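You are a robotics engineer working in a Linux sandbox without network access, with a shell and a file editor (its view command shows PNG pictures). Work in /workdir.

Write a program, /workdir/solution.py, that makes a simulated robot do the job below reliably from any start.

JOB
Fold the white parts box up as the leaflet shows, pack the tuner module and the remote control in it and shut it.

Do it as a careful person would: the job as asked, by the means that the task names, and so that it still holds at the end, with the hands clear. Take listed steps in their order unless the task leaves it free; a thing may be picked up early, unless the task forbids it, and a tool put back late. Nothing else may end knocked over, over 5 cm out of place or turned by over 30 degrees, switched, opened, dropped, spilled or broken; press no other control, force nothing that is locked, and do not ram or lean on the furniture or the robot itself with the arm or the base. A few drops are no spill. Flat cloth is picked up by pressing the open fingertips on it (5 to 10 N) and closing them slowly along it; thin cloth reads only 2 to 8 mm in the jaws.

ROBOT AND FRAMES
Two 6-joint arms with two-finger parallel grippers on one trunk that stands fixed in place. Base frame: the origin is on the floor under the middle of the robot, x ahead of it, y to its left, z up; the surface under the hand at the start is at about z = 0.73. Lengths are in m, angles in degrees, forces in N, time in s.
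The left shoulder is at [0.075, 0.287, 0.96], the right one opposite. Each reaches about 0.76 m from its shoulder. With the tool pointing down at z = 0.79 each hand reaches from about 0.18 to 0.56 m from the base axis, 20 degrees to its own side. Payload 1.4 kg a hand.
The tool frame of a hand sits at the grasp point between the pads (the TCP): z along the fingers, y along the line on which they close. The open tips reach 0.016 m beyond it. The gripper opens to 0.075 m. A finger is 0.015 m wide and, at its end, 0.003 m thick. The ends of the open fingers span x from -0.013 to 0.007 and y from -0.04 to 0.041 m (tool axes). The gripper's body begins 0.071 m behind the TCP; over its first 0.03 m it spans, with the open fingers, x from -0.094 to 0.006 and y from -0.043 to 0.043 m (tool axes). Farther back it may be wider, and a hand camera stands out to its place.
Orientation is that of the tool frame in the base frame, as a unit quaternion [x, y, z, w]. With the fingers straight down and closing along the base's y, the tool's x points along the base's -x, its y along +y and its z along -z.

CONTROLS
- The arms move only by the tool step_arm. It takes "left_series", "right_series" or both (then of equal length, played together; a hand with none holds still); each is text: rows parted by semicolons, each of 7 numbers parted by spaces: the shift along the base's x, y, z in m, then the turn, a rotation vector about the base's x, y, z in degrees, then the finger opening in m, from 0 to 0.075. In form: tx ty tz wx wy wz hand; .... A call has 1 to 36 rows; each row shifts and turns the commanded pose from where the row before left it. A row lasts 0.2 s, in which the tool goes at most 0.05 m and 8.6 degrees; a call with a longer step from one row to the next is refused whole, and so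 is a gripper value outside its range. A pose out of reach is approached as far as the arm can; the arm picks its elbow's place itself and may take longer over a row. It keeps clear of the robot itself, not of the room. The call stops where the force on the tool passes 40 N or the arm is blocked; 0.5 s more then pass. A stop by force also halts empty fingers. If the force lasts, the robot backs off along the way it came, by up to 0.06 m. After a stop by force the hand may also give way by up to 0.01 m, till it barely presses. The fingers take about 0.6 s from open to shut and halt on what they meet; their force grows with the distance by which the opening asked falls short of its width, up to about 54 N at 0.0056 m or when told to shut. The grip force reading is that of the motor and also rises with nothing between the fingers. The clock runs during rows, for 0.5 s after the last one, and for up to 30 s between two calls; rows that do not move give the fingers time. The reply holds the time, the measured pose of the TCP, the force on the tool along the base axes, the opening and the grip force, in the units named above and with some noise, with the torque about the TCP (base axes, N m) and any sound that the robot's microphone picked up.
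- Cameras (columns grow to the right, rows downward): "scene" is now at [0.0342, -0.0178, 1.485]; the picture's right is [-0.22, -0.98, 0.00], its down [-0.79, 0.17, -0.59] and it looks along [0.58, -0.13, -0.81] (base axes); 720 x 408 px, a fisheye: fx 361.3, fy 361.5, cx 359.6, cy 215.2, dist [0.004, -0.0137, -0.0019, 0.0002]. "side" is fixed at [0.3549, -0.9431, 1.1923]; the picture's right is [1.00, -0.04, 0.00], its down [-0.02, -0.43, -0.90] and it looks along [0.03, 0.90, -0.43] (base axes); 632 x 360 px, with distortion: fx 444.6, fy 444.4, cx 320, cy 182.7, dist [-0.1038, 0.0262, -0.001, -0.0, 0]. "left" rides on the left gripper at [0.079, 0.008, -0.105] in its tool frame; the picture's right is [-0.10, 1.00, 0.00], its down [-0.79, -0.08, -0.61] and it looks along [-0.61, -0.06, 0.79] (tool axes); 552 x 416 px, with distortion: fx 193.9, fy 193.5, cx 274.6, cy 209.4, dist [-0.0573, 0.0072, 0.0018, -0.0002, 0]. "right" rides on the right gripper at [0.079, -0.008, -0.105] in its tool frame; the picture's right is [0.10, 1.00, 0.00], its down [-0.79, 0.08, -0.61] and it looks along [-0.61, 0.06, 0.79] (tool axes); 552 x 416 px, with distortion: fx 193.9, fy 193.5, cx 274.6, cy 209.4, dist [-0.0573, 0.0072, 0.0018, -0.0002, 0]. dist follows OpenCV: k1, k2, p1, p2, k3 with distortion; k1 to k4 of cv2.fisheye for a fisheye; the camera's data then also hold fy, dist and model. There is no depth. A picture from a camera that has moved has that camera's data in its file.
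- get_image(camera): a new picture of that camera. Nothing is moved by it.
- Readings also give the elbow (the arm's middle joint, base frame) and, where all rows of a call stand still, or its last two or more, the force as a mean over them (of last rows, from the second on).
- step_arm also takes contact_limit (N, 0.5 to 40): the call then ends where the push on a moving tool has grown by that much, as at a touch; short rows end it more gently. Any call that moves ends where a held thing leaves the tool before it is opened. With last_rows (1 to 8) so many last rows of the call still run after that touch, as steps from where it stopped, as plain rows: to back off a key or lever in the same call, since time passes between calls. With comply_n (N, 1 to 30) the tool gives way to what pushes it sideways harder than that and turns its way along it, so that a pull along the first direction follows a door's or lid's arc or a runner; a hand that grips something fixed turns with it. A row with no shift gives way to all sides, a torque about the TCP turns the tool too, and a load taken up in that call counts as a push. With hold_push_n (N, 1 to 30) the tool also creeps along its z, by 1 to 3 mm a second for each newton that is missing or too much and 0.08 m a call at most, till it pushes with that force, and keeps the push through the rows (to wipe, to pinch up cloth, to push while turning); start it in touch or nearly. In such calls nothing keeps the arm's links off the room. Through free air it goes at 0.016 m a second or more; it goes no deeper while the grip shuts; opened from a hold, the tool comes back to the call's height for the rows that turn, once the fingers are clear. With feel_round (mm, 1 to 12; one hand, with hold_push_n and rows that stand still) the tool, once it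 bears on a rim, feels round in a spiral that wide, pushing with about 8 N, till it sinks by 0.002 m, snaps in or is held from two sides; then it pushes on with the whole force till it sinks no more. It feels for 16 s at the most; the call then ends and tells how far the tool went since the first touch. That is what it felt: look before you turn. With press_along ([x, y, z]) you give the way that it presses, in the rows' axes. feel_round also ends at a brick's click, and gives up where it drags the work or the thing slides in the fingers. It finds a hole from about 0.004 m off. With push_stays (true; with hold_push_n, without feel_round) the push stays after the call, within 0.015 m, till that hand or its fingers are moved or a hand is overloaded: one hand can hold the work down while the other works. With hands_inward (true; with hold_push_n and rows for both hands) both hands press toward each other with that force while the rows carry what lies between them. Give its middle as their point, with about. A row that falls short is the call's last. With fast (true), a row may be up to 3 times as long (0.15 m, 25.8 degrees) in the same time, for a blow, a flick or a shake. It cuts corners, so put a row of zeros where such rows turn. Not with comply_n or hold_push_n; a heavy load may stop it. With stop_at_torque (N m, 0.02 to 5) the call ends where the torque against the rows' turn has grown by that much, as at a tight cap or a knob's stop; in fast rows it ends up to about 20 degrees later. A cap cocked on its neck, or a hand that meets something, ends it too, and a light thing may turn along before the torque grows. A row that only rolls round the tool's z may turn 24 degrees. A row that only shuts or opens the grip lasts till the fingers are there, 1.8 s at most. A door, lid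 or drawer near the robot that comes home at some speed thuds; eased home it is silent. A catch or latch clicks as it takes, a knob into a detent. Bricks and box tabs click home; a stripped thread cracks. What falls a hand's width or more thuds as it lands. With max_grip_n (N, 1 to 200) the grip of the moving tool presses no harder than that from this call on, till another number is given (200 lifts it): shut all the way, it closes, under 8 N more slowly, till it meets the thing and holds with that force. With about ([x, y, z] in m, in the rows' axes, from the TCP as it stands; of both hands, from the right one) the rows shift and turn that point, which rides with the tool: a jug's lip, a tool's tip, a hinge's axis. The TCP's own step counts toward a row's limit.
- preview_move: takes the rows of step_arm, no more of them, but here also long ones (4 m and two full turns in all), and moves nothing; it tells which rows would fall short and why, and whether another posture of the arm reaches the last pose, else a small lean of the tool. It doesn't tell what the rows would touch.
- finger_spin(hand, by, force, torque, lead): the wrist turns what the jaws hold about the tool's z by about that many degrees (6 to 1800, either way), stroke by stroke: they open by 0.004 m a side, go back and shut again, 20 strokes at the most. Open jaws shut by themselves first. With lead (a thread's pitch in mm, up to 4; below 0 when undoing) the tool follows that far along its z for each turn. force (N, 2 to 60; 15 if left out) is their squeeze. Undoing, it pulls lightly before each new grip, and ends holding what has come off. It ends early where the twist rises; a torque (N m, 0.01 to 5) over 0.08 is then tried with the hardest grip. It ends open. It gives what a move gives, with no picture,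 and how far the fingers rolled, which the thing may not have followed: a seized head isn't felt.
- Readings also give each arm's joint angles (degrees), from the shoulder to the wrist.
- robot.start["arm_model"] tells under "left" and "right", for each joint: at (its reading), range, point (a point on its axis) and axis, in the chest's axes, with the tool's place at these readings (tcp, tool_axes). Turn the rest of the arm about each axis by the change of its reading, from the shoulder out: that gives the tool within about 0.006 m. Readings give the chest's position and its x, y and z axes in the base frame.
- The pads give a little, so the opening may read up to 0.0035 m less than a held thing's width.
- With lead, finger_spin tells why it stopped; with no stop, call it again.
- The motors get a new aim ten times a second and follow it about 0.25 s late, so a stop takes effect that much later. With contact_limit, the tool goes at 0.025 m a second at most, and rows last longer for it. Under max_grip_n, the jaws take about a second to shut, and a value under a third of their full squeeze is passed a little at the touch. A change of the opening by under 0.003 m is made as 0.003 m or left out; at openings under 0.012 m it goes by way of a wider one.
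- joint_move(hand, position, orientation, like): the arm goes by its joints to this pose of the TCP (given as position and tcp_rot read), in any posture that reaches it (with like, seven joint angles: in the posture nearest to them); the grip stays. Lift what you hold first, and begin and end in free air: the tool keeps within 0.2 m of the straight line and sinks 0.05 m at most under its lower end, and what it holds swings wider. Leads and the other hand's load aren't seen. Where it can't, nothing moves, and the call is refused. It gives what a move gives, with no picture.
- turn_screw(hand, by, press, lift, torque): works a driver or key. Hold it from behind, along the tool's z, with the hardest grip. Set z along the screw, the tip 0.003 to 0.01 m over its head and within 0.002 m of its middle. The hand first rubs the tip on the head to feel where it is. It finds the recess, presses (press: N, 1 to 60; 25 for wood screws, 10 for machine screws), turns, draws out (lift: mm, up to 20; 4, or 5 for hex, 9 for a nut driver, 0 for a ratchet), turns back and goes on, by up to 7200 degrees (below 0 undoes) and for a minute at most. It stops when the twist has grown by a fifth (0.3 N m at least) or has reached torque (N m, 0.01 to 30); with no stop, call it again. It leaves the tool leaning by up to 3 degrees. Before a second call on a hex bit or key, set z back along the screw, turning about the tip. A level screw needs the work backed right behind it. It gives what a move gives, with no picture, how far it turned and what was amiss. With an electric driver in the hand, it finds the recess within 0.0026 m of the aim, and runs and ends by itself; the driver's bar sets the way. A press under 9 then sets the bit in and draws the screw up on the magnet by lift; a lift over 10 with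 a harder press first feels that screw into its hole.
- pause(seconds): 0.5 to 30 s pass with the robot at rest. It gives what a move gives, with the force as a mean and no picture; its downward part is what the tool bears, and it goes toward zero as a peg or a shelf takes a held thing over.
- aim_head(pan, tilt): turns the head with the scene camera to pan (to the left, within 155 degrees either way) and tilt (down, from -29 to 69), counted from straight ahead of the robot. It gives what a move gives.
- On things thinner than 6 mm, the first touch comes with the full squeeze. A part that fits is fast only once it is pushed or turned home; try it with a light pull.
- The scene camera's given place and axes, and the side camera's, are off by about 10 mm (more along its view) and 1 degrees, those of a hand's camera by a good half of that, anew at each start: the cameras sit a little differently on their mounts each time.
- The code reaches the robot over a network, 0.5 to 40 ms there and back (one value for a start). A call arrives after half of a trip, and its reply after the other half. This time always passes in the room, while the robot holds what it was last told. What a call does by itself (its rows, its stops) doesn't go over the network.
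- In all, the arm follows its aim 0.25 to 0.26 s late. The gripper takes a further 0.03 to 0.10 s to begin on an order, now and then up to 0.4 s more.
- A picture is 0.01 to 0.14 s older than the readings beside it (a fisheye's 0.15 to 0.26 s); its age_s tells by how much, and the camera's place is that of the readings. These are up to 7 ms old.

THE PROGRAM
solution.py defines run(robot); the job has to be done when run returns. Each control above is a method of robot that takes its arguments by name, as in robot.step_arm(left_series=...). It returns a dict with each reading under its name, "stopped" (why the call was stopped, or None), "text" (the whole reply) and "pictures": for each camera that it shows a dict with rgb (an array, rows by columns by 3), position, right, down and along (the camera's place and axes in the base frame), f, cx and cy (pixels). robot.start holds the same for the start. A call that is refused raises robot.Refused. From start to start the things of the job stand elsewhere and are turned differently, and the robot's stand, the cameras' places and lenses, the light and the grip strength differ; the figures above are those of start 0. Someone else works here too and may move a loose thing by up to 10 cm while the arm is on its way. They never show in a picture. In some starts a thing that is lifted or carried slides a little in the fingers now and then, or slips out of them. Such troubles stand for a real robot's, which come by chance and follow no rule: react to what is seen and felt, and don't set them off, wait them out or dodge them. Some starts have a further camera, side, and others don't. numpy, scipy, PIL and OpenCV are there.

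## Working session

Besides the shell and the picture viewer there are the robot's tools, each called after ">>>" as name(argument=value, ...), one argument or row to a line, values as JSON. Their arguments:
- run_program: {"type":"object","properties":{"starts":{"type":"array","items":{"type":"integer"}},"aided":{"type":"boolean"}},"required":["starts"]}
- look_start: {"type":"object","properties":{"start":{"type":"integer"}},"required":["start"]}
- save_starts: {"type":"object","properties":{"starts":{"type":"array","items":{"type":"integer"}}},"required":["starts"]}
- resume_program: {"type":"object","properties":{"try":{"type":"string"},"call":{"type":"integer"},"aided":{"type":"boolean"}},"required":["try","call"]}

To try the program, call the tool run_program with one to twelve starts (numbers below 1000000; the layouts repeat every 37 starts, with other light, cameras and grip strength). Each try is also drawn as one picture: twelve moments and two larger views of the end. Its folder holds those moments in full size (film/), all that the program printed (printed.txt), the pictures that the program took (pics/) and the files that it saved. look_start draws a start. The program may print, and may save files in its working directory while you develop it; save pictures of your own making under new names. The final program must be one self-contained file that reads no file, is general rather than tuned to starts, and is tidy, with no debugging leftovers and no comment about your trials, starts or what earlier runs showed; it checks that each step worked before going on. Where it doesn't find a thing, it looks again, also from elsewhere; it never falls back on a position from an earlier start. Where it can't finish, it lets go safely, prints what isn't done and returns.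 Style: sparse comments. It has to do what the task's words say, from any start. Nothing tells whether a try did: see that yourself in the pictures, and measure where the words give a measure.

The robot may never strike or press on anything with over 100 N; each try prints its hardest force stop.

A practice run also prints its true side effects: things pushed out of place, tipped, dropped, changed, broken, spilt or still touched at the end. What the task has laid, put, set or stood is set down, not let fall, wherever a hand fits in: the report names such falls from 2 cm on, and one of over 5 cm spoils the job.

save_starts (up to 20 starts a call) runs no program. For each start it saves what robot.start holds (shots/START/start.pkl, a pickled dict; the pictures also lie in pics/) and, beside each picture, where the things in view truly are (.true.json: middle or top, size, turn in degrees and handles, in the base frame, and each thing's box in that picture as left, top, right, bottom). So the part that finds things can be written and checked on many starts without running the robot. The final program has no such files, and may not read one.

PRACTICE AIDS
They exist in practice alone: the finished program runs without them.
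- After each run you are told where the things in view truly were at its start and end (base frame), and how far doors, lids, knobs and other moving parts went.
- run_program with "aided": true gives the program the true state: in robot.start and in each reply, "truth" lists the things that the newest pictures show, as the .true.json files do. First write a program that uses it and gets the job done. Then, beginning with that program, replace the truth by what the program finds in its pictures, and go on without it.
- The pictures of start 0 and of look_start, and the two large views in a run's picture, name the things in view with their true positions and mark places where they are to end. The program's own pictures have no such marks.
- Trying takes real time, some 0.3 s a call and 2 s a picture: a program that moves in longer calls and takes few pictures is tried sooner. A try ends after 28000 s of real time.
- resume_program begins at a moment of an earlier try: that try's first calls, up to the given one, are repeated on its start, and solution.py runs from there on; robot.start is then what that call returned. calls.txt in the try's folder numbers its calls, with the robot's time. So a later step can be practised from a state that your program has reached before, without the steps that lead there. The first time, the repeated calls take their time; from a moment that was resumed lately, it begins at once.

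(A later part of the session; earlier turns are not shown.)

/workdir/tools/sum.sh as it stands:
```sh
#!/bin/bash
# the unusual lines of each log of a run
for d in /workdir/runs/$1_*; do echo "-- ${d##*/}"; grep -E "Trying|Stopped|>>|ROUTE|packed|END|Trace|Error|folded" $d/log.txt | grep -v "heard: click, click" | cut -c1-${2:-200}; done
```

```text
truly, at the end (base frame, m): white parts box middle [0.396, 0.0, 0.731], turned -178.0 degrees; tuner module middle [0.395, 0.018, 0.741], turned 91.0 degrees; white parts box inside top [0.396, -0.001, 0.733], turned -178.0 degrees; remote control middle [0.394, -0.035, 0.741], turned 93.0 degrees; green magnet ring middle [0.338, -0.536, 0.745], turned -78.0 degrees; spacer ring middle [0.438, -0.535, 0.745], turned -90.0 degrees; white parts box right back ear middle [0.33, -0.07, 0.761], turned to 89.6 degrees (shut 90.0, open 0.0); white parts box wall top middle [0.394, 0.069, 0.79], turned to 79.7 degrees (shut 90.0, open 0.0); white parts box right front ear middle [0.326, 0.067, 0.761], turned to 89.6 degrees (shut 90.0, open 0.0); blue magnet ring middle [0.338, -0.602, 0.745], turned -78.0 degrees; white parts box back wall middle [0.398, -0.072, 0.761], turned to 88.0 degrees (shut 90.0, open 0.0); white parts box front wall middle [0.394, 0.072, 0.761], turned to 89.6 degrees (shut 90.0, open 0.0); white parts box inner wall middle [0.394, 0.065, 0.762], turned to 99.5 degrees (shut 90.0, open 0.0); white parts box lid flap middle [0.394, 0.061, 0.761], turned to 86.2 degrees (shut 90.0, open 0.0); red magnet ring middle [0.433, -0.6, 0.745], turned -105.0 degrees; white parts box left front ear middle [0.461, 0.071, 0.761], turned to 89.6 degrees (shut 90.0, open 0.0)
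truly, parts that move: white parts box right front ear turns from 90 (shut) to 0 (open) degrees: -0 at the start, -25.9 to 142.8 on the way, 89.6 at the end; white parts box inner wall turns from 90 (shut) to 0 (open) degrees: -0 at the start, -0 to 109.2 on the way, 99.5 at the end; white parts box wall top turns from 90 (shut) to 0 (open) degrees: -0 at the start, -0 to 96.3 on the way, 79.7 at the end; white parts box front wall turns from 90 (shut) to 0 (open) degrees: -0 at the start, -0.2 to 89.9 on the way, 89.6 at the end; white parts box right lid wing turns from 90 (shut) to 0 (open) degrees: 0 at the start, 0 to 166.9 on the way, 98.8 at the end; white parts box right back ear turns from 90 (shut) to 0 (open) degrees: 0 at the start, -26.2 to 161.8 on the way, 89.6 at the end; white parts box lid turns from 90 (shut) to 0 (open) degrees: -0 at the start, -0.2 to 93.7 on the way, 93.7 at the end; white parts box right side turns from 90 (shut) to 0 (open) degrees: -0 at the start, -0 to 147.2 on the way, 89.6 at the end

start 212: the program ran to its end; ended at 1065 s after 538 calls; force stops 0; side effects: none; picture: runs/083_start212/film.png
truly, at the start (base frame, m): white parts box middle [0.388, -0.074, 0.731], turned 3.0 degrees; tuner module middle [0.289, 0.336, 0.738], turned -168.0 degrees; white parts box inside top [0.388, -0.072, 0.733], turned 3.0 degrees; remote control middle [0.459, -0.367, 0.738], turned -158.0 degrees; white parts box front wall middle [0.394, -0.174, 0.731], turned to -0.0 degrees (shut 90.0, open 0.0); white parts box wall top middle [0.395, -0.207, 0.731], turned to -0.0 degrees (shut 90.0, open 0.0); white parts box inner wall middle [0.397, -0.239, 0.731], turned to -0.0 degrees (shut 90.0, open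 0.0); white parts box left front ear middle [0.268, -0.178, 0.731], turned to -0.0 degrees (shut 90.0, open 0.0); white parts box left lid wing middle [0.263, 0.119, 0.731], turned to 0.0 degrees (shut 90.0, open 0.0); white parts box left back ear middle [0.257, 0.017, 0.731], turned to 0.0 degrees (shut 90.0, open 0.0); white parts box left side middle [0.263, -0.081, 0.731], turned to 0.0 degrees (shut 90.0, open 0.0); white parts box right front ear middle [0.519, -0.164, 0.731], turned to -0.0 degrees (shut 90.0, open 0.0); white parts box lid middle [0.377, 0.122, 0.731], turned to -0.0 degrees (shut 90.0, open 0.0); white parts box back wall middle [0.382, 0.027, 0.731], turned to -0.0 degrees (shut 90.0, open 0.0); white parts box right side middle [0.514, -0.067, 0.731], turned to -0.0 degrees (shut 90.0, open 0.0); white parts box lid flap middle [0.372, 0.213, 0.731], turned to -0.0 degrees (shut 90.0, open 0.0)
truly, at the end (base frame, m): white parts box middle [0.396, -0.037, 0.731], turned 2.0 degrees; tuner module middle [0.395, -0.057, 0.741], turned 91.0 degrees; white parts box inside top [0.396, -0.035, 0.733], turned 2.0 degrees; remote control middle [0.389, -0.002, 0.741], turned -87.0 degrees; white parts box left front ear middle [0.332, -0.108, 0.761], turned to 89.6 degrees (shut 90.0, open 0.0); white parts box wall top middle [0.399, -0.105, 0.79], turned to 80.9 degrees (shut 90.0, open 0.0); white parts box front wall middle [0.399, -0.108, 0.761], turned to 89.6 degrees (shut 90.0, open 0.0); white parts box inner wall middle [0.399, -0.101, 0.762], turned to 98.3 degrees (shut 90.0, open 0.0); green magnet ring middle [0.288, -0.586, 0.745], turned -78.0 degrees; white parts box lid flap middle [0.399, -0.097, 0.76], turned to 85.7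 degrees (shut 90.0, open 0.0); spacer ring middle [0.388, -0.585, 0.745], turned -90.0 degrees; white parts box right front ear middle [0.466, -0.102, 0.761], turned to 89.6 degrees (shut 90.0, open 0.0); white parts box left side middle [0.3, -0.04, 0.761], turned to 89.6 degrees (shut 90.0, open 0.0); white parts box left lid wing middle [0.307, -0.036, 0.765], turned to 97.8 degrees (shut 90.0, open 0.0); white parts box lid middle [0.396, -0.03, 0.787], turned to 94.1 degrees (shut 90.0, open 0.0); white parts box left back ear middle [0.326, 0.029, 0.761], turned to 89.8 degrees (shut 90.0, open 0.0)
truly, parts that move: white parts box front wall turns from 90 (shut) to 0 (open) degrees: -0 at the start, -0.2 to 89.9 on the way, 89.6 at the end; white parts box wall top turns from 90 (shut) to 0 (open) degrees: -0 at the start, -0.1 to 96.2 on the way, 80.9 at the end; white parts box inner wall turns from 90 (shut) to 0 (open) degrees: -0 at the start, -0 to 108.4 on the way, 98.3 at the end; white parts box left front ear turns from 90 (shut) to 0 (open) degrees: -0 at the start, -18.5 to 148.1 on the way, 89.6 at the end; white parts box left lid wing turns from 90 (shut) to 0 (open) degrees: 0 at the start, 0 to 165.1 on the way, 97.8 at the end; white parts box left back ear turns from 90 (shut) to 0 (open) degrees: 0 at the start, -18.8 to 160.8 on the way, 89.8 at the end; white parts box left side turns from 90 (shut) to 0 (open) degrees: 0 at the start, 0 to 144.7 on the way, 89.6 at the end; white parts box right front ear turns from 90 (shut) to 0 (open) degrees: -0 at the start, -28 to 144.9 on the way, 89.6 at the end

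start 216: the program ran to its end; ended at 1161 s after 572 calls; force stops 0; side effects: none; picture: runs/083_start216/film.png
truly, at the start (base frame, m): white parts box middle [0.36, 0.183, 0.731], turned -3.0 degrees; tuner module middle [0.36, 0.568, 0.738], turned 130.0 degrees; white parts box inside top [0.36, 0.185, 0.733], turned -3.0 degrees; remote control middle [0.3, -0.132, 0.738], turned 57.0 degrees; white parts box left front ear middle [0.229, 0.093, 0.731], turned to -0.0 degrees (shut 90.0, open 0.0); white parts box wall top middle [0.352, 0.051, 0.731], turned to -0.0 degrees (shut 90.0, open 0.0); white parts box inner wall middle [0.35, 0.019, 0.731], turned to -0.0 degrees (shut 90.0, open 0.0); white parts box front wall middle [0.354, 0.083, 0.731], turned to -0.0 degrees (shut 90.0, open 0.0); white parts box left side middle [0.235, 0.191, 0.731], turned to 0.0 degrees (shut 90.0, open 0.0); white parts box left lid wing middle [0.259, 0.389, 0.731], turned to 0.0 degrees (shut 90.0, open 0.0); white parts box right front ear middle [0.48, 0.079, 0.731], turned to -0.0 degrees (shut 90.0, open 0.0); white parts box lid flap middle [0.377, 0.47, 0.731], turned to -0.0 degrees (shut 90.0, open 0.0); white parts box left back ear middle [0.241, 0.288, 0.731], turned to 0.0 degrees (shut 90.0, open 0.0); white parts box right side middle [0.486, 0.176, 0.731], turned to -0.0 degrees (shut 90.0, open 0.0); white parts box back wall middle [0.366, 0.284, 0.731], turned to -0.0 degrees (shut 90.0, open 0.0); white parts box lid middle [0.372, 0.379, 0.731], turned to -0.0 degrees (shut 90.0, open 0.0)
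truly, at the end (base frame, m): white parts box middle [0.4, 0.024, 0.731], turned 1.0 degrees; tuner module middle [0.399, 0.0, 0.741], turned 89.0 degrees; white parts box inside top [0.4, 0.025, 0.733], turned 1.0 degrees; remote control middle [0.397, 0.056, 0.741], turned 91.0 degrees; green magnet ring middle [0.288, -0.386, 0.745], turned -78.0 degrees; spacer ring middle [0.388, -0.385, 0.745], turned -90.0 degrees; blue magnet ring middle [0.288, -0.452, 0.745], turned -78.0 degrees; red magnet ring middle [0.383, -0.45, 0.745], turned -105.0 degrees; ring board middle [0.338, -0.485, 0.737], turned -90.0 degrees; spacer ring middle [0.293, -0.519, 0.745], turned -90.0 degrees; green magnet ring middle [0.383, -0.518, 0.745], turned -105.0 degrees; magnet carrier middle [0.528, -0.4, 0.751], turned -90.0 degrees; white parts box left back ear middle [0.332, 0.091, 0.761], turned to 89.9 degrees (shut 90.0, open 0.0); red magnet ring middle [0.288, -0.586, 0.745], turned -78.0 degrees; white parts box back wall middle [0.399, 0.096, 0.761], turned to 88.0 degrees (shut 90.0, open 0.0); blue magnet ring middle [0.383, -0.584, 0.745], turned -105.0 degrees
truly, parts that move: white parts box left front ear turns from 90 (shut) to 0 (open) degrees: -0 at the start, -24.8 to 148.8 on the way, 89.6 at the end; white parts box wall top turns from 90 (shut) to 0 (open) degrees: -0 at the start, -0.1 to 96.8 on the way, 81.2 at the end; white parts box inner wall turns from 90 (shut) to 0 (open) degrees: -0 at the start, -0.6 to 109.5 on the way, 98.3 at the end; white parts box front wall turns from 90 (shut) to 0 (open) degrees: -0 at the start, -0.2 to 89.9 on the way, 89.6 at the end; white parts box left side turns from 90 (shut) to 0 (open) degrees: 0 at the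 start, 0 to 146.8 on the way, 89.7 at the end; white parts box left lid wing turns from 90 (shut) to 0 (open) degrees: 0 at the start, 0 to 167.7 on the way, 99.3 at the end; white parts box right front ear turns from 90 (shut) to 0 (open) degrees: -0 at the start, -23.9 to 148.7 on the way, 89.6 at the end; white parts box lid flap turns from 90 (shut) to 0 (open) degrees: -0 at the start, -0 to 108.1 on the way, 85.4 at the end

start 219: the program ran to its end; ended at 1106 s after 548 calls; force stops 0; side effects: none; picture: runs/083_start219/film.png
truly, at the start (base frame, m): white parts box middle [0.309, 0.012, 0.731], turned -26.0 degrees; tuner module middle [0.259, 0.376, 0.738], turned -97.0 degrees; white parts box inside top [0.31, 0.014, 0.733], turned -26.0 degrees; remote control middle [0.366, -0.325, 0.738], turned -78.0 degrees; white parts box right front ear middle [0.378, -0.131, 0.731], turned to -0.0 degrees (shut 90.0, open 0.0); white parts box front wall middle [0.264, -0.078, 0.731], turned to -0.0 degrees (shut 90.0, open 0.0); white parts box wall top middle [0.25, -0.107, 0.731], turned to -0.0 degrees (shut 90.0, open 0.0); white parts box inner wall middle [0.235, -0.136, 0.731], turned to -0.0 degrees (shut 90.0, open 0.0); white parts box right side middle [0.421, -0.044, 0.731], turned to -0.0 degrees (shut 90.0, open 0.0); white parts box left back ear middle [0.24, 0.155, 0.731], turned to 0.0 degrees (shut 90.0, open 0.0); white parts box back wall middle [0.354, 0.102, 0.731], turned to -0.0 degrees (shut 90.0, open 0.0); white parts box left lid wing middle [0.296, 0.241, 0.731], turned to 0.0 degrees (shut 90.0, open 0.0); white parts box left front ear middle [0.153, -0.019, 0.731], turned to -0.0 degrees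 (shut 90.0, open 0.0); white parts box lid middle [0.396, 0.188, 0.731], turned to -0.0 degrees (shut 90.0, open 0.0); white parts box right back ear middle [0.465, 0.044, 0.731], turned to 0.0 degrees (shut 90.0, open 0.0); white parts box left side middle [0.196, 0.068, 0.731], turned to -0.0 degrees (shut 90.0, open 0.0)
truly, at the end (base frame, m): white parts box middle [0.397, -0.006, 0.731], turned 2.0 degrees; tuner module middle [0.392, -0.026, 0.741], turned -88.0 degrees; white parts box inside top [0.397, -0.004, 0.733], turned 2.0 degrees; remote control middle [0.395, 0.028, 0.741], turned -89.0 degrees; spacer ring middle [0.338, -0.585, 0.745], turned -90.0 degrees; white parts box left front ear middle [0.332, -0.076, 0.761], turned to 89.6 degrees (shut 90.0, open 0.0); white parts box wall top middle [0.399, -0.074, 0.79], turned to 80.2 degrees (shut 90.0, open 0.0); green magnet ring middle [0.238, -0.586, 0.745], turned -78.0 degrees; white parts box front wall middle [0.399, -0.077, 0.761], turned to 89.6 degrees (shut 90.0, open 0.0); white parts box left back ear middle [0.328, 0.06, 0.761], turned to 90.7 degrees (shut 90.0, open 0.0); white parts box inner wall middle [0.399, -0.07, 0.762], turned to 99.0 degrees (shut 90.0, open 0.0); white parts box back wall middle [0.395, 0.067, 0.761], turned to 88.1 degrees (shut 90.0, open 0.0); white parts box lid flap middle [0.399, -0.066, 0.759], turned to 85.5 degrees (shut 90.0, open 0.0); white parts box right front ear middle [0.466, -0.072, 0.761], turned to 89.6 degrees (shut 90.0, open 0.0); white parts box right back ear middle [0.462, 0.064, 0.761], turned to 90.6 degrees (shut 90.0, open 0.0); red magnet ring middle [0.333, -0.65, 0.745], turned -105.0 degrees
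truly, parts that move: white parts box right front ear turns from 90 (shut) to 0 (open) degrees: -0 at the start, -27.3 to 145 on the way, 89.6 at the end; white parts box front wall turns from 90 (shut) to 0 (open) degrees: -0 at the start, -0.2 to 90.5 on the way, 89.6 at the end; white parts box wall top turns from 90 (shut) to 0 (open) degrees: -0 at the start, -0.2 to 96.4 on the way, 80.2 at the end; white parts box inner wall turns from 90 (shut) to 0 (open) degrees: -0 at the start, -0 to 110.4 on the way, 99 at the end; white parts box right side turns from 90 (shut) to 0 (open) degrees: -0 at the start, -0 to 147.6 on the way, 89.7 at the end; white parts box left back ear turns from 90 (shut) to 0 (open) degrees: 0 at the start, -24.5 to 164.5 on the way, 90.7 at the end; white parts box back wall turns from 90 (shut) to 0 (open) degrees: -0 at the start, -0.3 to 90.6 on the way, 88.1 at the end; white parts box left lid wing turns from 90 (shut) to 0 (open) degrees: 0 at the start, 0 to 167.8 on the way, 98.9 at the end

start 218: the program ran to its end; ended at 1023 s after 519 calls; force stops 0; side effects: none; picture: runs/083_start218/film.png
truly, at the start (base frame, m): white parts box middle [0.352, 0.002, 0.731], turned 2.0 degrees; tuner module middle [0.586, 0.417, 0.738], turned 154.0 degrees; white parts box inside top [0.352, 0.003, 0.733], turned 2.0 degrees; remote control middle [0.52, -0.223, 0.738], turned -102.0 degrees; green magnet ring middle [0.288, -0.436, 0.745], turned -78.0 degrees; blue magnet ring middle [0.288, -0.502, 0.745], turned -78.0 degrees; spacer ring middle [0.388, -0.435, 0.745], turned -90.0 degrees; red magnet ring middle [0.383, -0.5, 0.745], turned -105.0 degrees; spacer ring middle [0.293, -0.569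, 0.745], turned -90.0 degrees; ring board middle [0.338, -0.535, 0.737], turned -90.0 degrees; green magnet ring middle [0.383, -0.568, 0.745], turned -105.0 degrees; red magnet ring middle [0.288, -0.636, 0.745], turned -78.0 degrees; white parts box lid flap middle [0.339, 0.289, 0.731], turned to -0.0 degrees (shut 90.0, open 0.0); blue magnet ring middle [0.383, -0.634, 0.745], turned -105.0 degrees; magnet carrier middle [0.528, -0.45, 0.751], turned -90.0 degrees; yoke clamp middle [0.528, -0.53, 0.734], turned -90.0 degrees
truly, at the end (base frame, m): white parts box middle [0.396, 0.046, 0.731], turned 5.0 degrees; tuner module middle [0.397, 0.026, 0.741], turned 94.0 degrees; white parts box inside top [0.396, 0.048, 0.733], turned 5.0 degrees; remote control middle [0.39, 0.078, 0.741], turned -84.0 degrees; green magnet ring middle [0.288, -0.436, 0.745], turned -78.0 degrees; spacer ring middle [0.388, -0.435, 0.745], turned -90.0 degrees; blue magnet ring middle [0.288, -0.502, 0.745], turned -78.0 degrees; red magnet ring middle [0.383, -0.5, 0.745], turned -105.0 degrees; ring board middle [0.338, -0.535, 0.737], turned -90.0 degrees; white parts box left back ear middle [0.323, 0.108, 0.761], turned to 89.9 degrees (shut 90.0, open 0.0); white parts box back wall middle [0.389, 0.119, 0.761], turned to 88.0 degrees (shut 90.0, open 0.0); spacer ring middle [0.293, -0.569, 0.745], turned -90.0 degrees; green magnet ring middle [0.383, -0.568, 0.745], turned -105.0 degrees; magnet carrier middle [0.528, -0.45, 0.751], turned -90.0 degrees; white parts box right back ear middle [0.457, 0.121, 0.761], turned to 89.9 degrees (shut 90.0, open 0.0); white parts box lid middle [0.395, 0.053, 0.787], turned to 94.2 degrees (shut 90.0, open 0.0)
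truly, parts that move: white parts box lid flap turns from 90 (shut) to 0 (open) degrees: -0 at the start, -0 to 108.9 on the way, 85.4 at the end; white parts box left lid wing turns from 90 (shut) to 0 (open) degrees: 0 at the start, 0 to 168.3 on the way, 99.1 at the end; white parts box lid turns from 90 (shut) to 0 (open) degrees: 0 at the start, -0.2 to 94.2 on the way, 94.2 at the end; white parts box inner wall turns from 90 (shut) to 0 (open) degrees: -0 at the start, -0 to 110 on the way, 98.5 at the end; white parts box wall top turns from 90 (shut) to 0 (open) degrees: -0 at the start, -0.1 to 96.5 on the way, 81 at the end; white parts box left front ear turns from 90 (shut) to 0 (open) degrees: -0 at the start, -15.5 to 146.3 on the way, 89.6 at the end; white parts box right lid wing turns from 90 (shut) to 0 (open) degrees: 0 at the start, 0 to 167.2 on the way, 98.4 at the end; white parts box right side turns from 90 (shut) to 0 (open) degrees: -0 at the start, -0 to 144.6 on the way, 89.7 at the end

start 220: the program ran to its end; ended at 916 s after 448 calls; force stops 0; side effects: none; picture: runs/083_start220/film.png
truly, at the start (base frame, m): white parts box middle [0.495, -0.036, 0.731], turned 12.0 degrees; tuner module middle [0.559, 0.385, 0.738], turned 132.0 degrees; white parts box inside top [0.495, -0.034, 0.733], turned 12.0 degrees; remote control middle [0.509, -0.469, 0.738], turned -153.0 degrees; white parts box left lid wing middle [0.341, 0.135, 0.731], turned to 0.0 degrees (shut 90.0, open 0.0); white parts box lid middle [0.453, 0.156, 0.731], turned to -0.0 degrees (shut 90.0, open 0.0); white parts box lid flap middle [0.434, 0.245, 0.731], turned to -0.0 degrees (shut 90.0, open 0.0); white parts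 box left back ear middle [0.352, 0.033, 0.731], turned to 0.0 degrees (shut 90.0, open 0.0); white parts box back wall middle [0.474, 0.062, 0.731], turned to -0.0 degrees (shut 90.0, open 0.0); white parts box right lid wing middle [0.564, 0.183, 0.731], turned to 0.0 degrees (shut 90.0, open 0.0); green magnet ring middle [0.388, -0.586, 0.745], turned -78.0 degrees; white parts box left side middle [0.372, -0.063, 0.731], turned to 0.0 degrees (shut 90.0, open 0.0); white parts box right back ear middle [0.597, 0.086, 0.731], turned to 0.0 degrees (shut 90.0, open 0.0); blue magnet ring middle [0.388, -0.652, 0.745], turned -78.0 degrees; spacer ring middle [0.488, -0.585, 0.745], turned -90.0 degrees; white parts box right side middle [0.618, -0.009, 0.731], turned to -0.0 degrees (shut 90.0, open 0.0)
truly, at the end (base frame, m): white parts box middle [0.406, 0.012, 0.731], turned 12.0 degrees; tuner module middle [0.559, 0.385, 0.738], turned 132.0 degrees; white parts box inside top [0.405, 0.013, 0.733], turned 12.0 degrees; remote control middle [0.509, -0.469, 0.738], turned -153.0 degrees; white parts box lid flap middle [0.348, 0.293, 0.732], turned to 0.0 degrees (shut 90.0, open 0.0); white parts box lid middle [0.366, 0.204, 0.732], turned to -0.1 degrees (shut 90.0, open 0.0); white parts box left lid wing middle [0.254, 0.184, 0.732], turned to 0.0 degrees (shut 90.0, open 0.0); white parts box right lid wing middle [0.477, 0.23, 0.732], turned to 0.1 degrees (shut 90.0, open 0.0); white parts box wall top middle [0.428, -0.097, 0.778], turned to 34.0 degrees (shut 90.0, open 0.0); white parts box back wall middle [0.385, 0.11, 0.732], turned to 0.1 degrees (shut 90.0, open 0.0); white parts box left front ear middle [0.353, -0.072, 0.762], turned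 to 84.5 degrees (shut 90.0, open 0.0); white parts box inner wall middle [0.423, -0.072, 0.794], turned to 71.3 degrees (shut 90.0, open 0.0); green magnet ring middle [0.388, -0.586, 0.745], turned -78.0 degrees; white parts box left back ear middle [0.325, 0.061, 0.762], turned to 96.5 degrees (shut 90.0, open 0.0); white parts box front wall middle [0.424, -0.078, 0.753], turned to 48.0 degrees (shut 90.0, open 0.0); white parts box right back ear middle [0.461, 0.087, 0.762], turned to 101.4 degrees (shut 90.0, open 0.0)
truly, parts that move: white parts box left lid wing turns from 90 (shut) to 0 (open) degrees: 0 at the start, 0 to 0 on the way, 0 at the end; white parts box lid turns from 90 (shut) to 0 (open) degrees: -0 at the start, -0.4 to 0.2 on the way, -0.1 at the end; white parts box lid flap turns from 90 (shut) to 0 (open) degrees: -0 at the start, -0 to -0 on the way, 0 at the end; white parts box left back ear turns from 90 (shut) to 0 (open) degrees: 0 at the start, -22.4 to 163.1 on the way, 96.5 at the end; white parts box back wall turns from 90 (shut) to 0 (open) degrees: -0 at the start, -1.1 to 1.4 on the way, 0.1 at the end; white parts box right lid wing turns from 90 (shut) to 0 (open) degrees: 0 at the start, 0 to 0.3 on the way, 0.1 at the end; white parts box left side turns from 90 (shut) to 0 (open) degrees: 0 at the start, 0 to 145.9 on the way, 87.1 at the end; white parts box right back ear turns from 90 (shut) to 0 (open) degrees: 0 at the start, -22.3 to 172 on the way, 101.4 at the end

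start 200: the program ran to its end; ended at 1203 s after 629 calls; force stops 0; side effects: none; picture: runs/083_start200/film.png
truly, at the start (base frame, m): white parts box middle [0.521, 0.059, 0.731], turned 168.0 degrees; tuner module middle [0.584, 0.329, 0.738], turned 64.0 degrees; white parts box inside top [0.521, 0.057, 0.733], turned 168.0 degrees; remote control middle [0.553, -0.365, 0.738], turned 137.0 degrees; white parts box right side middle [0.398, 0.085, 0.731], turned to -0.0 degrees (shut 90.0, open 0.0); white parts box right front ear middle [0.419, 0.18, 0.731], turned to -0.0 degrees (shut 90.0, open 0.0); white parts box right back ear middle [0.378, -0.011, 0.731], turned to 0.0 degrees (shut 90.0, open 0.0); white parts box right lid wing middle [0.369, -0.113, 0.731], turned to 0.0 degrees (shut 90.0, open 0.0); white parts box front wall middle [0.542, 0.158, 0.731], turned to -0.0 degrees (shut 90.0, open 0.0); white parts box wall top middle [0.549, 0.189, 0.731], turned to -0.0 degrees (shut 90.0, open 0.0); white parts box inner wall middle [0.555, 0.221, 0.731], turned to -0.0 degrees (shut 90.0, open 0.0); white parts box back wall middle [0.501, -0.04, 0.731], turned to -0.0 degrees (shut 90.0, open 0.0); white parts box lid flap middle [0.462, -0.222, 0.731], turned to -0.0 degrees (shut 90.0, open 0.0); white parts box lid middle [0.481, -0.133, 0.731], turned to -0.0 degrees (shut 90.0, open 0.0); white parts box left side middle [0.644, 0.033, 0.731], turned to 0.0 degrees (shut 90.0, open 0.0); white parts box left front ear middle [0.664, 0.129, 0.731], turned to -0.0 degrees (shut 90.0, open 0.0)
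truly, at the end (base frame, m): white parts box middle [0.398, 0.002, 0.731], turned -179.0 degrees; tuner module middle [0.394, 0.02, 0.741], turned 90.0 degrees; white parts box inside top [0.398, 0.0, 0.733], turned -179.0 degrees; remote control middle [0.392, -0.035, 0.741], turned 93.0 degrees; green magnet ring middle [0.388, -0.536, 0.745], turned -78.0 degrees; white parts box wall top middle [0.396, 0.071, 0.79], turned to 80.6 degrees (shut 90.0, open 0.0); white parts box right front ear middle [0.329, 0.069, 0.761], turned to 89.6 degrees (shut 90.0, open 0.0); white parts box right back ear middle [0.332, -0.068, 0.761], turned to 89.8 degrees (shut 90.0, open 0.0); white parts box front wall middle [0.396, 0.074, 0.761], turned to 89.6 degrees (shut 90.0, open 0.0); spacer ring middle [0.488, -0.535, 0.745], turned -90.0 degrees; white parts box inner wall middle [0.396, 0.067, 0.762], turned to 98.8 degrees (shut 90.0, open 0.0); white parts box back wall middle [0.399, -0.071, 0.761], turned to 88.0 degrees (shut 90.0, open 0.0); blue magnet ring middle [0.388, -0.602, 0.745], turned -78.0 degrees; white parts box lid flap middle [0.396, 0.062, 0.76], turned to 85.4 degrees (shut 90.0, open 0.0); white parts box left front ear middle [0.463, 0.072, 0.761], turned to 89.6 degrees (shut 90.0, open 0.0); white parts box left back ear middle [0.466, -0.065, 0.761], turned to 89.5 degrees (shut 90.0, open 0.0)
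truly, parts that move: white parts box right side turns from 90 (shut) to 0 (open) degrees: -0 at the start, -0 to 146.6 on the way, 89.6 at the end; white parts box right front ear turns from 90 (shut) to 0 (open) degrees: -0 at the start, -24.1 to 143.9 on the way, 89.6 at the end; white parts box right back ear turns from 90 (shut) to 0 (open) degrees: 0 at the start, -24.4 to 163.4 on the way, 89.8 at the end; white parts box right lid wing turns from 90 (shut) to 0 (open) degrees: 0 at the start, 0 to 166.4 on the way, 98.5 at the end; white parts box front wall turns from 90 (shut) to 0 (open) degrees: -0 at the start, -0.1 to 90 on the way, 89.6 at the end; white parts box wall top turns from 90 (shut) to 0 (open) degrees: -0 at the start, -0.1 to 96.6 on the way, 80.6 at the end; white parts box inner wall turns from 90 (shut) to 0 (open) degrees: -0 at the start, -0 to 110.2 on the way, 98.8 at the end; white parts box back wall turns from 90 (shut) to 0 (open) degrees: -0 at the start, -1.2 to 90.6 on the way, 88 at the end
```

```bash
cd /workdir; tools/sum.sh 083 170 | grep -v END; awk '/== bend the top/{p=1} p' runs/083_start220/log.txt | cut -c1-190
```

```text
-- 083_start185
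Trying again to lift the lid: the box is not where it was.
462 packed True 11 -17 11 |
482 packed True 0 34 11 |
The box is folded, packed and shut.
-- 083_start198
   347 ROUTE left gaps 33 173 -13 at [27  0 25] of 28
   348 >> ['left hand out of reach, approached as far as the arm can: row 21 (row 21: the arm would meet the other arm; short by 0.006 m and 1.0 degrees)'] 
Trying again to crease the right wing: a move was cut short: out of reach.
   372 >> ['left hand out of reach, approached as far as the arm can: row 1 (row 1: the arm would meet the other arm; short by 0.012 m and 0.0 degrees)'] 
Trying again to crease the right wing: a move was cut short: out of reach.
515 packed True 11 -18 11 |
552 packed True 3 34 11 |
The box is folded, packed and shut.
-- 083_start199
461 packed True -11 -15 11 |
481 packed True -6 31 11 |
The box is folded, packed and shut.
-- 083_start200
466 packed True 4 -17 11 |
Trying again to pack the remote control: the right hand does not reach its aim.
Trying again to pack the remote control: the right hand does not reach its aim.
   546 >> ['stopped in row 5 (right hand): the held thing left the tool; the commanded pose is now the measured one'] ['-0 1 1', '-7 4 -2']
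Trying again to pack the remote control: a move was cut short: stopped in row 5 (right hand): the held thing left the tool; the commanded pose is now the measured one.
599 packed True 6 37 11 |
The box is folded, packed and shut.
-- 083_start203
450 packed True 15 -19 11 |
470 packed True 9 36 11 |
The box is folded, packed and shut.
-- 083_start208
   395 >> ['stopped in row 5 (right hand): the force on the tool passed its limit at 40 N (the readings are from after the stop); the commanded pose is now the measured o
Trying again to lift the lid: a move was cut short: stopped in row 5 (right hand): the force on the tool passed its limit at 40 N (the readings are from after the stop); 
475 packed True 2 -14 11 | back 43 | box moved -1 -5 1 tilt 0
495 packed True -3 34 11 |
The box is folded, packed and shut.
-- 083_start211
433 packed True -1 -18 11 |
   440 >> ['stopped in row 5 (right hand): the force on the tool passed its limit at 40 N (the readings are from after the stop); the commanded pose is now the measured o
Trying again to pack the remote control: a move was cut short: stopped in row 5 (right hand): the force on the tool passed its limit at 40 N (the readings are from after 
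498 packed True 3 35 11 |
The box is folded, packed and shut.
-- 083_start212
   367 >> ["left hand out of reach, approached as far as the arm can: row 8 (row 8: the arm would meet the robot's body; short by 0.012 m and 2.0 degrees)"] 
Trying again to bend up the flap: a move was cut short: out of reach.
468 packed True -3 -15 11 |
Trying again to pack the remote control: the remote control is not where it was.
507 packed True -6 34 11 |
The box is folded, packed and shut.
-- 083_start216
   231 >> ['stopped in row 36 (left hand): the arm was blocked (hand on something outside); the commanded pose is now the measured one'] ['2 -2 0', '-1 1 0']
   241 >> ['stopped in row 36 (left hand): the arm was blocked (hand on something outside); the commanded pose is now the measured one'] ['1 -2 0', '-1 -1 -0']
Trying again to bend the top of the front wall: the top bends no further.
506 packed True -2 -13 11 |
543 packed True -3 32 11 |
The box is folded, packed and shut.
-- 083_start218
   238 >> ['stopped in row 36 (left hand): the arm was blocked (hand on something outside); the commanded pose is now the measured one'] ['0 -0 0', '-0 0 -0']
   248 >> ['stopped in row 36 (left hand): the arm was blocked (hand on something outside); the commanded pose is now the measured one'] ['1 -1 1', '1 -0 -0']
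443 packed True -0 -14 11 |
463 packed True -4 33 11 |
Trying again to shut the lid: the flap did not go into the box.
   485 ROUTE left gaps -1 183 117 at [0 0 2] of 11
The box is folded, packed and shut.
-- 083_start219
   229 >> ['stopped in row 25 (right hand): the held thing left the tool; the commanded pose is now the measured one'] ['1 -1 -0', '4 2 0']
470 packed True -6 -14 11 |
490 packed True -2 34 11 |
Trying again to shut the lid: the flap did not go into the box.
   512 ROUTE left gaps -0 96 122 at [ 0 12  3] of 13
The box is folded, packed and shut.
-- 083_start220
Trying again to roll the front wall over the ears: the tabs of the front wall did not click home.
Trying again to roll the front wall over the ears: the tabs of the front wall did not click home.
Trying again to roll the front wall over the ears: the tabs of the front wall did not click home.
Trying again to roll the front wall over the ears: the tabs of the front wall did not click home.
Trying again to roll the front wall over the ears: the tabs of the front wall did not click home.
Trying again to roll the front wall over the ears: the tabs of the front wall did not click home.
Trying again to roll the front wall over the ears: the tabs of the front wall did not click home.
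Stopped, as it failed to roll the front wall over the ears. Not done: roll the front wall over the ears, bend up the left wing, crease the left wing, bend up the right wi
228 == bend the top of the front wall (right, -15, -1, 12) 0.78 at 396 0 10 |
   234 VISION right True 0.79 -12.1 -9.7 -2.2 {}
240 pinch from 0 inset 6 top 31 end 66 wait 12.0 | r tip -16 -126 74 err -1 -2 -1 F -1 -1 4 g 75.1 | inner 7 | box moved -1 3 0 tilt 0
250 pinch from 6 inset 6 top 37 end 65 wait 8.3 | r tip -15 -126 71 err 0 -2 -4 F -1 -1 4 g 74.9 | inner 11
   252 VISION right True 0.76 -11.6 -13.0 -2.7 {}
252 == roll the front wall over the ears (right, 0, -1, 0) (left, 0 50 3, 130, 25, 90) 1.00 at 393 -0 9 |
   256 VISION left True 0.79 -13.5 -12.5 -2.4 {}
   260 VISION right True 0.76 -14.3 -12.3 -2.6 {}
261 entry | r tip -1 -206 8 err -1 -0 2 F 0 1 -1 g 0.0 |
264 rolled | r tip 2 -41 23 err 2 12 2 F -0 0 -1 g 18.0 |
267 open | r tip -1 -71 84 err -1 -1 -4 F -0 0 4 g 30.1 |
Trying again to roll the front wall over the ears: the tabs of the front wall did not click home.
   276 VISION scene True 0.78 -11.8 -11.7 -2.2 {}
276 == roll the front wall over the ears (right, 0, -1, 12) (left, 0 50 3, 130, 25, 90) 1.00 at 393 0 10 |
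   280 VISION left True 0.78 -12.5 -11.8 -2.3 {}
   284 VISION right True 0.76 -12.6 -11.9 -2.4 {}
285 entry | r tip 1 -207 6 err 1 -1 -0 F 0 1 -2 g 0.0 |
288 rolled | r tip -3 -46 26 err -3 7 5 F 1 1 -3 g 18.9 | LFear 90 inner 124 top 38 front 90 RFear 90
290 rocked | r tip 4 -65 23 err -2 5 4 F 1 -0 -5 g 8.6 | inner 121 top 58
291 rocked | r tip 4 -65 22 err -2 5 3 F 1 -1 -4 g 8.6 |
292 rocked | r tip 4 -65 21 err -2 5 2 F 1 -1 -5 g 8.6 |
293 rocked | r tip 4 -64 21 err -2 5 2 F 0 -1 -4 g 8.6 |
294 rocked | r tip 4 -64 20 err -2 5 1 F 0 -1 -3 g 8.6 | top 60
295 rocked | r tip 4 -65 19 err -2 5 1 F 0 -1 -3 g 8.6 |
296 rocked | r tip 4 -65 19 err -1 5 -0 F -0 -1 -2 g 8.6 |
297 rocked | r tip 5 -65 18 err -1 5 -1 F 0 -1 -4 g 8.5 |
298 rocked | r tip 5 -65 18 err -1 5 -1 F 0 -1 -3 g 8.5 |
299 rocked | r tip 5 -65 18 err -1 5 -1 F 0 -1 -3 g 8.5 |
300 rocked | r tip 5 -65 17 err -1 5 -1 F -0 -1 -2 g 8.5 |
301 rocked | r tip 5 -65 17 err -1 5 -2 F -0 -1 -2 g 8.5 |
303 open | r tip 5 -70 87 err -1 -1 -2 F -0 -1 4 g 30.4 | LFear 85 inner 71 top 34 front 52 RFear 85
Trying again to roll the front wall over the ears: the tabs of the front wall did not click home.
   312 VISION scene True 0.78 -11.8 -12.4 -2.2 {}
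312 == roll the front wall over the ears (right, -20, -1, 0) (left, 0 50 3, 130, 25, 90) 1.00 at 393 -0 10 |
   316 VISION left True 0.81 -12.0 -12.0 -2.3 {}
   320 VISION right True 0.76 -12.4 -11.8 -2.4 {}
321 entry | r tip -20 -70 66 err 0 -2 1 F 0 2 -2 g 0.0 | inner 76
324 rolled | r tip -20 -33 59 err 0 21 38 F 3 2 -15 g 18.2 | Lside 90 Rside 90 LFear 91 inner 83 top 36 front 63 RFear 91
327 open | r tip -23 -69 85 err -3 1 -2 F 1 -1 4 g 30.1 | Lside 87 Rside 87 LFear 85 inner 71 top 34 front 49 RFear 85
Trying again to roll the front wall over the ears: the tabs of the front wall did not click home.
   336 VISION scene True 0.79 -12.4 -11.5 -2.4 {}
336 == roll the front wall over the ears (right, 20, -1, 0) (left, 0 50 3, 130, 25, 90) 1.00 at 393 -0 10 |
   340 VISION left True 0.77 -12.2 -11.2 -2.4 {}
   344 VISION right True 0.77 -12.3 -11.1 -2.4 {}
345 entry | r tip 22 -74 66 err 2 -1 1 F 0 2 -2 g 0.0 | inner 75
348 rolled | r tip 21 -37 60 err 1 17 39 F 3 2 -13 g 16.9 | Lside 90 Rside 90 LFear 91 inner 83 top 36 front 60 RFear 91
351 open | r tip 16 -69 83 err -4 0 -5 F 0 -1 6 g 30.1 | Lside 87 Rside 87 LFear 84 inner 71 top 34 front 45 RFear 84
Trying again to roll the front wall over the ears: the tabs of the front wall did not click home.
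   360 VISION scene True 0.79 -12.2 -11.8 -2.4 {}
360 == roll the front wall over the ears (right, -20, -1, -12) (left, 0 50 3, 130, 25, 90) 1.00 at 393 -1 10 |
   364 VISION left True 0.76 -12.3 -11.9 -2.5 {}
   368 VISION right True 0.76 -12.4 -11.7 -2.5 {}
369 entry | r tip -22 -79 68 err -2 -1 2 F 0 2 -1 g 0.0 |
372 rolled | r tip -20 -43 59 err 0 11 38 F 0 3 -14 g 18.5 | Lside 90 Rside 90 LFear 90 inner 83 top 37 front 54 RFear 90
374 rocked | r tip -25 -60 59 err 1 10 40 F 1 1 -17 g 0.0 |
375 rocked | r tip -25 -60 59 err 1 10 40 F 1 1 -18 g 0.0 |
376 rocked | r tip -25 -60 59 err 1 10 40 F 1 1 -17 g 0.0 |
377 rocked | r tip -25 -60 59 err 1 10 40 F 1 1 -16 g 0.0 |
378 rocked | r tip -25 -60 59 err 1 10 40 F 1 1 -16 g 0.0 |
379 rocked | r tip -25 -60 59 err 1 10 40 F 1 1 -17 g 0.0 |
380 rocked | r tip -25 -60 59 err 1 10 40 F 1 1 -16 g 0.0 | inner 85 top 35
381 rocked | r tip -25 -60 59 err 1 10 40 F 1 1 -17 g 0.0 |
382 rocked | r tip -25 -60 59 err 1 10 40 F 1 1 -16 g 0.0 |
383 rocked | r tip -25 -60 59 err 1 10 41 F 1 1 -17 g 0.0 |
384 rocked | r tip -25 -60 59 err 1 10 40 F 1 1 -16 g 0.0 |
385 rocked | r tip -25 -60 59 err 1 9 40 F 1 1 -17 g 0.0 |
387 open | r tip -26 -73 86 err -0 -4 -3 F 1 -0 2 g 30.1 | Lside 87 Rside 87 LFear 85 inner 71 front 52 RFear 85
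Trying again to roll the front wall over the ears: the tabs of the front wall did not click home.
   396 VISION scene True 0.79 -11.4 -12.6 -2.3 {'front': '46/52', 'roll': '134+55'}
396 == roll the front wall over the ears (right, -20, -1, 12) (left, 0 50 3, 130, 25, 90) 1.00 at 394 -2 10 |
   400 VISION left True 0.72 -11.5 -12.4 -2.3 {'front': '3/52', 'roll': '62+55'}
   404 VISION right False 0.35 -11.5 -11.4 -2.3 {'front': '3/52', 'roll': '62+55'}
   405 VISION scene True 0.56 -11.3 -11.6 -2.3 {'front': '2/52', 'roll': '62+55'}
   405 VISION right False 0.32 -11.3 -11.6 -2.3 {'front': '2/52', 'roll': '62+55'}
406 entry | r tip -19 -119 45 err 1 2 -2 F -0 -0 -1 g 0.0 |
409 rolled | r tip -20 -65 58 err -0 -12 37 F 6 8 -21 g 16.4 | Lside 85 Rside 85 LFear 99 inner 67 front 91 RFear 100
412 open | r tip -16 -72 88 err -1 -2 -1 F -1 1 3 g 30.1 | LFear 84 top 33 front 52 RFear 84
Trying again to roll the front wall over the ears: the tabs of the front wall did not click home.
   421 VISION scene True 0.80 -12.1 -12.3 -2.2 {'front': '47/52', 'roll': '127+52'}
421 == roll the front wall over the ears (right, 20, -1, 12) (left, 0 50 3, 130, 25, 90) 1.00 at 394 -0 10 |
   425 VISION left True 0.81 -12.1 -12.2 -2.2 {}
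   429 VISION right True 0.70 -12.4 -12.1 -2.3 {}
430 entry | r tip 19 -71 70 err -1 -1 1 F 1 2 -2 g 0.0 | inner 70
433 rolled | r tip 20 -32 59 err -0 22 38 F 6 3 -15 g 18.4 | Lside 90 Rside 90 LFear 95 inner 84 top 36 front 62 RFear 95
436 open | r tip 23 -69 85 err -3 1 -4 F -1 -1 5 g 30.1 | Lside 87 Rside 87 LFear 84 inner 71 front 48 RFear 85
Trying again to roll the front wall over the ears: the tabs of the front wall did not click home.
   445 VISION scene True 0.76 -13.2 -12.4 -2.5 {}
Stopped, as it failed to roll the front wall over the ears. Not done: roll the front wall over the ears, bend up the left wing, crease the left wing, bend up the right wing, crease the right
448 END {Lwing: 0.0, lid: -0.1, flap: 0.0, LBear: 96.5, back: 0.1, Rwing: 0.1, Lside: 87.1, RBear: 101.4, Rside: 87.3, LFear: 84.5, inner: 71.3, top: 34.0, front: 48.0, RFear: 84.7} real 167
```

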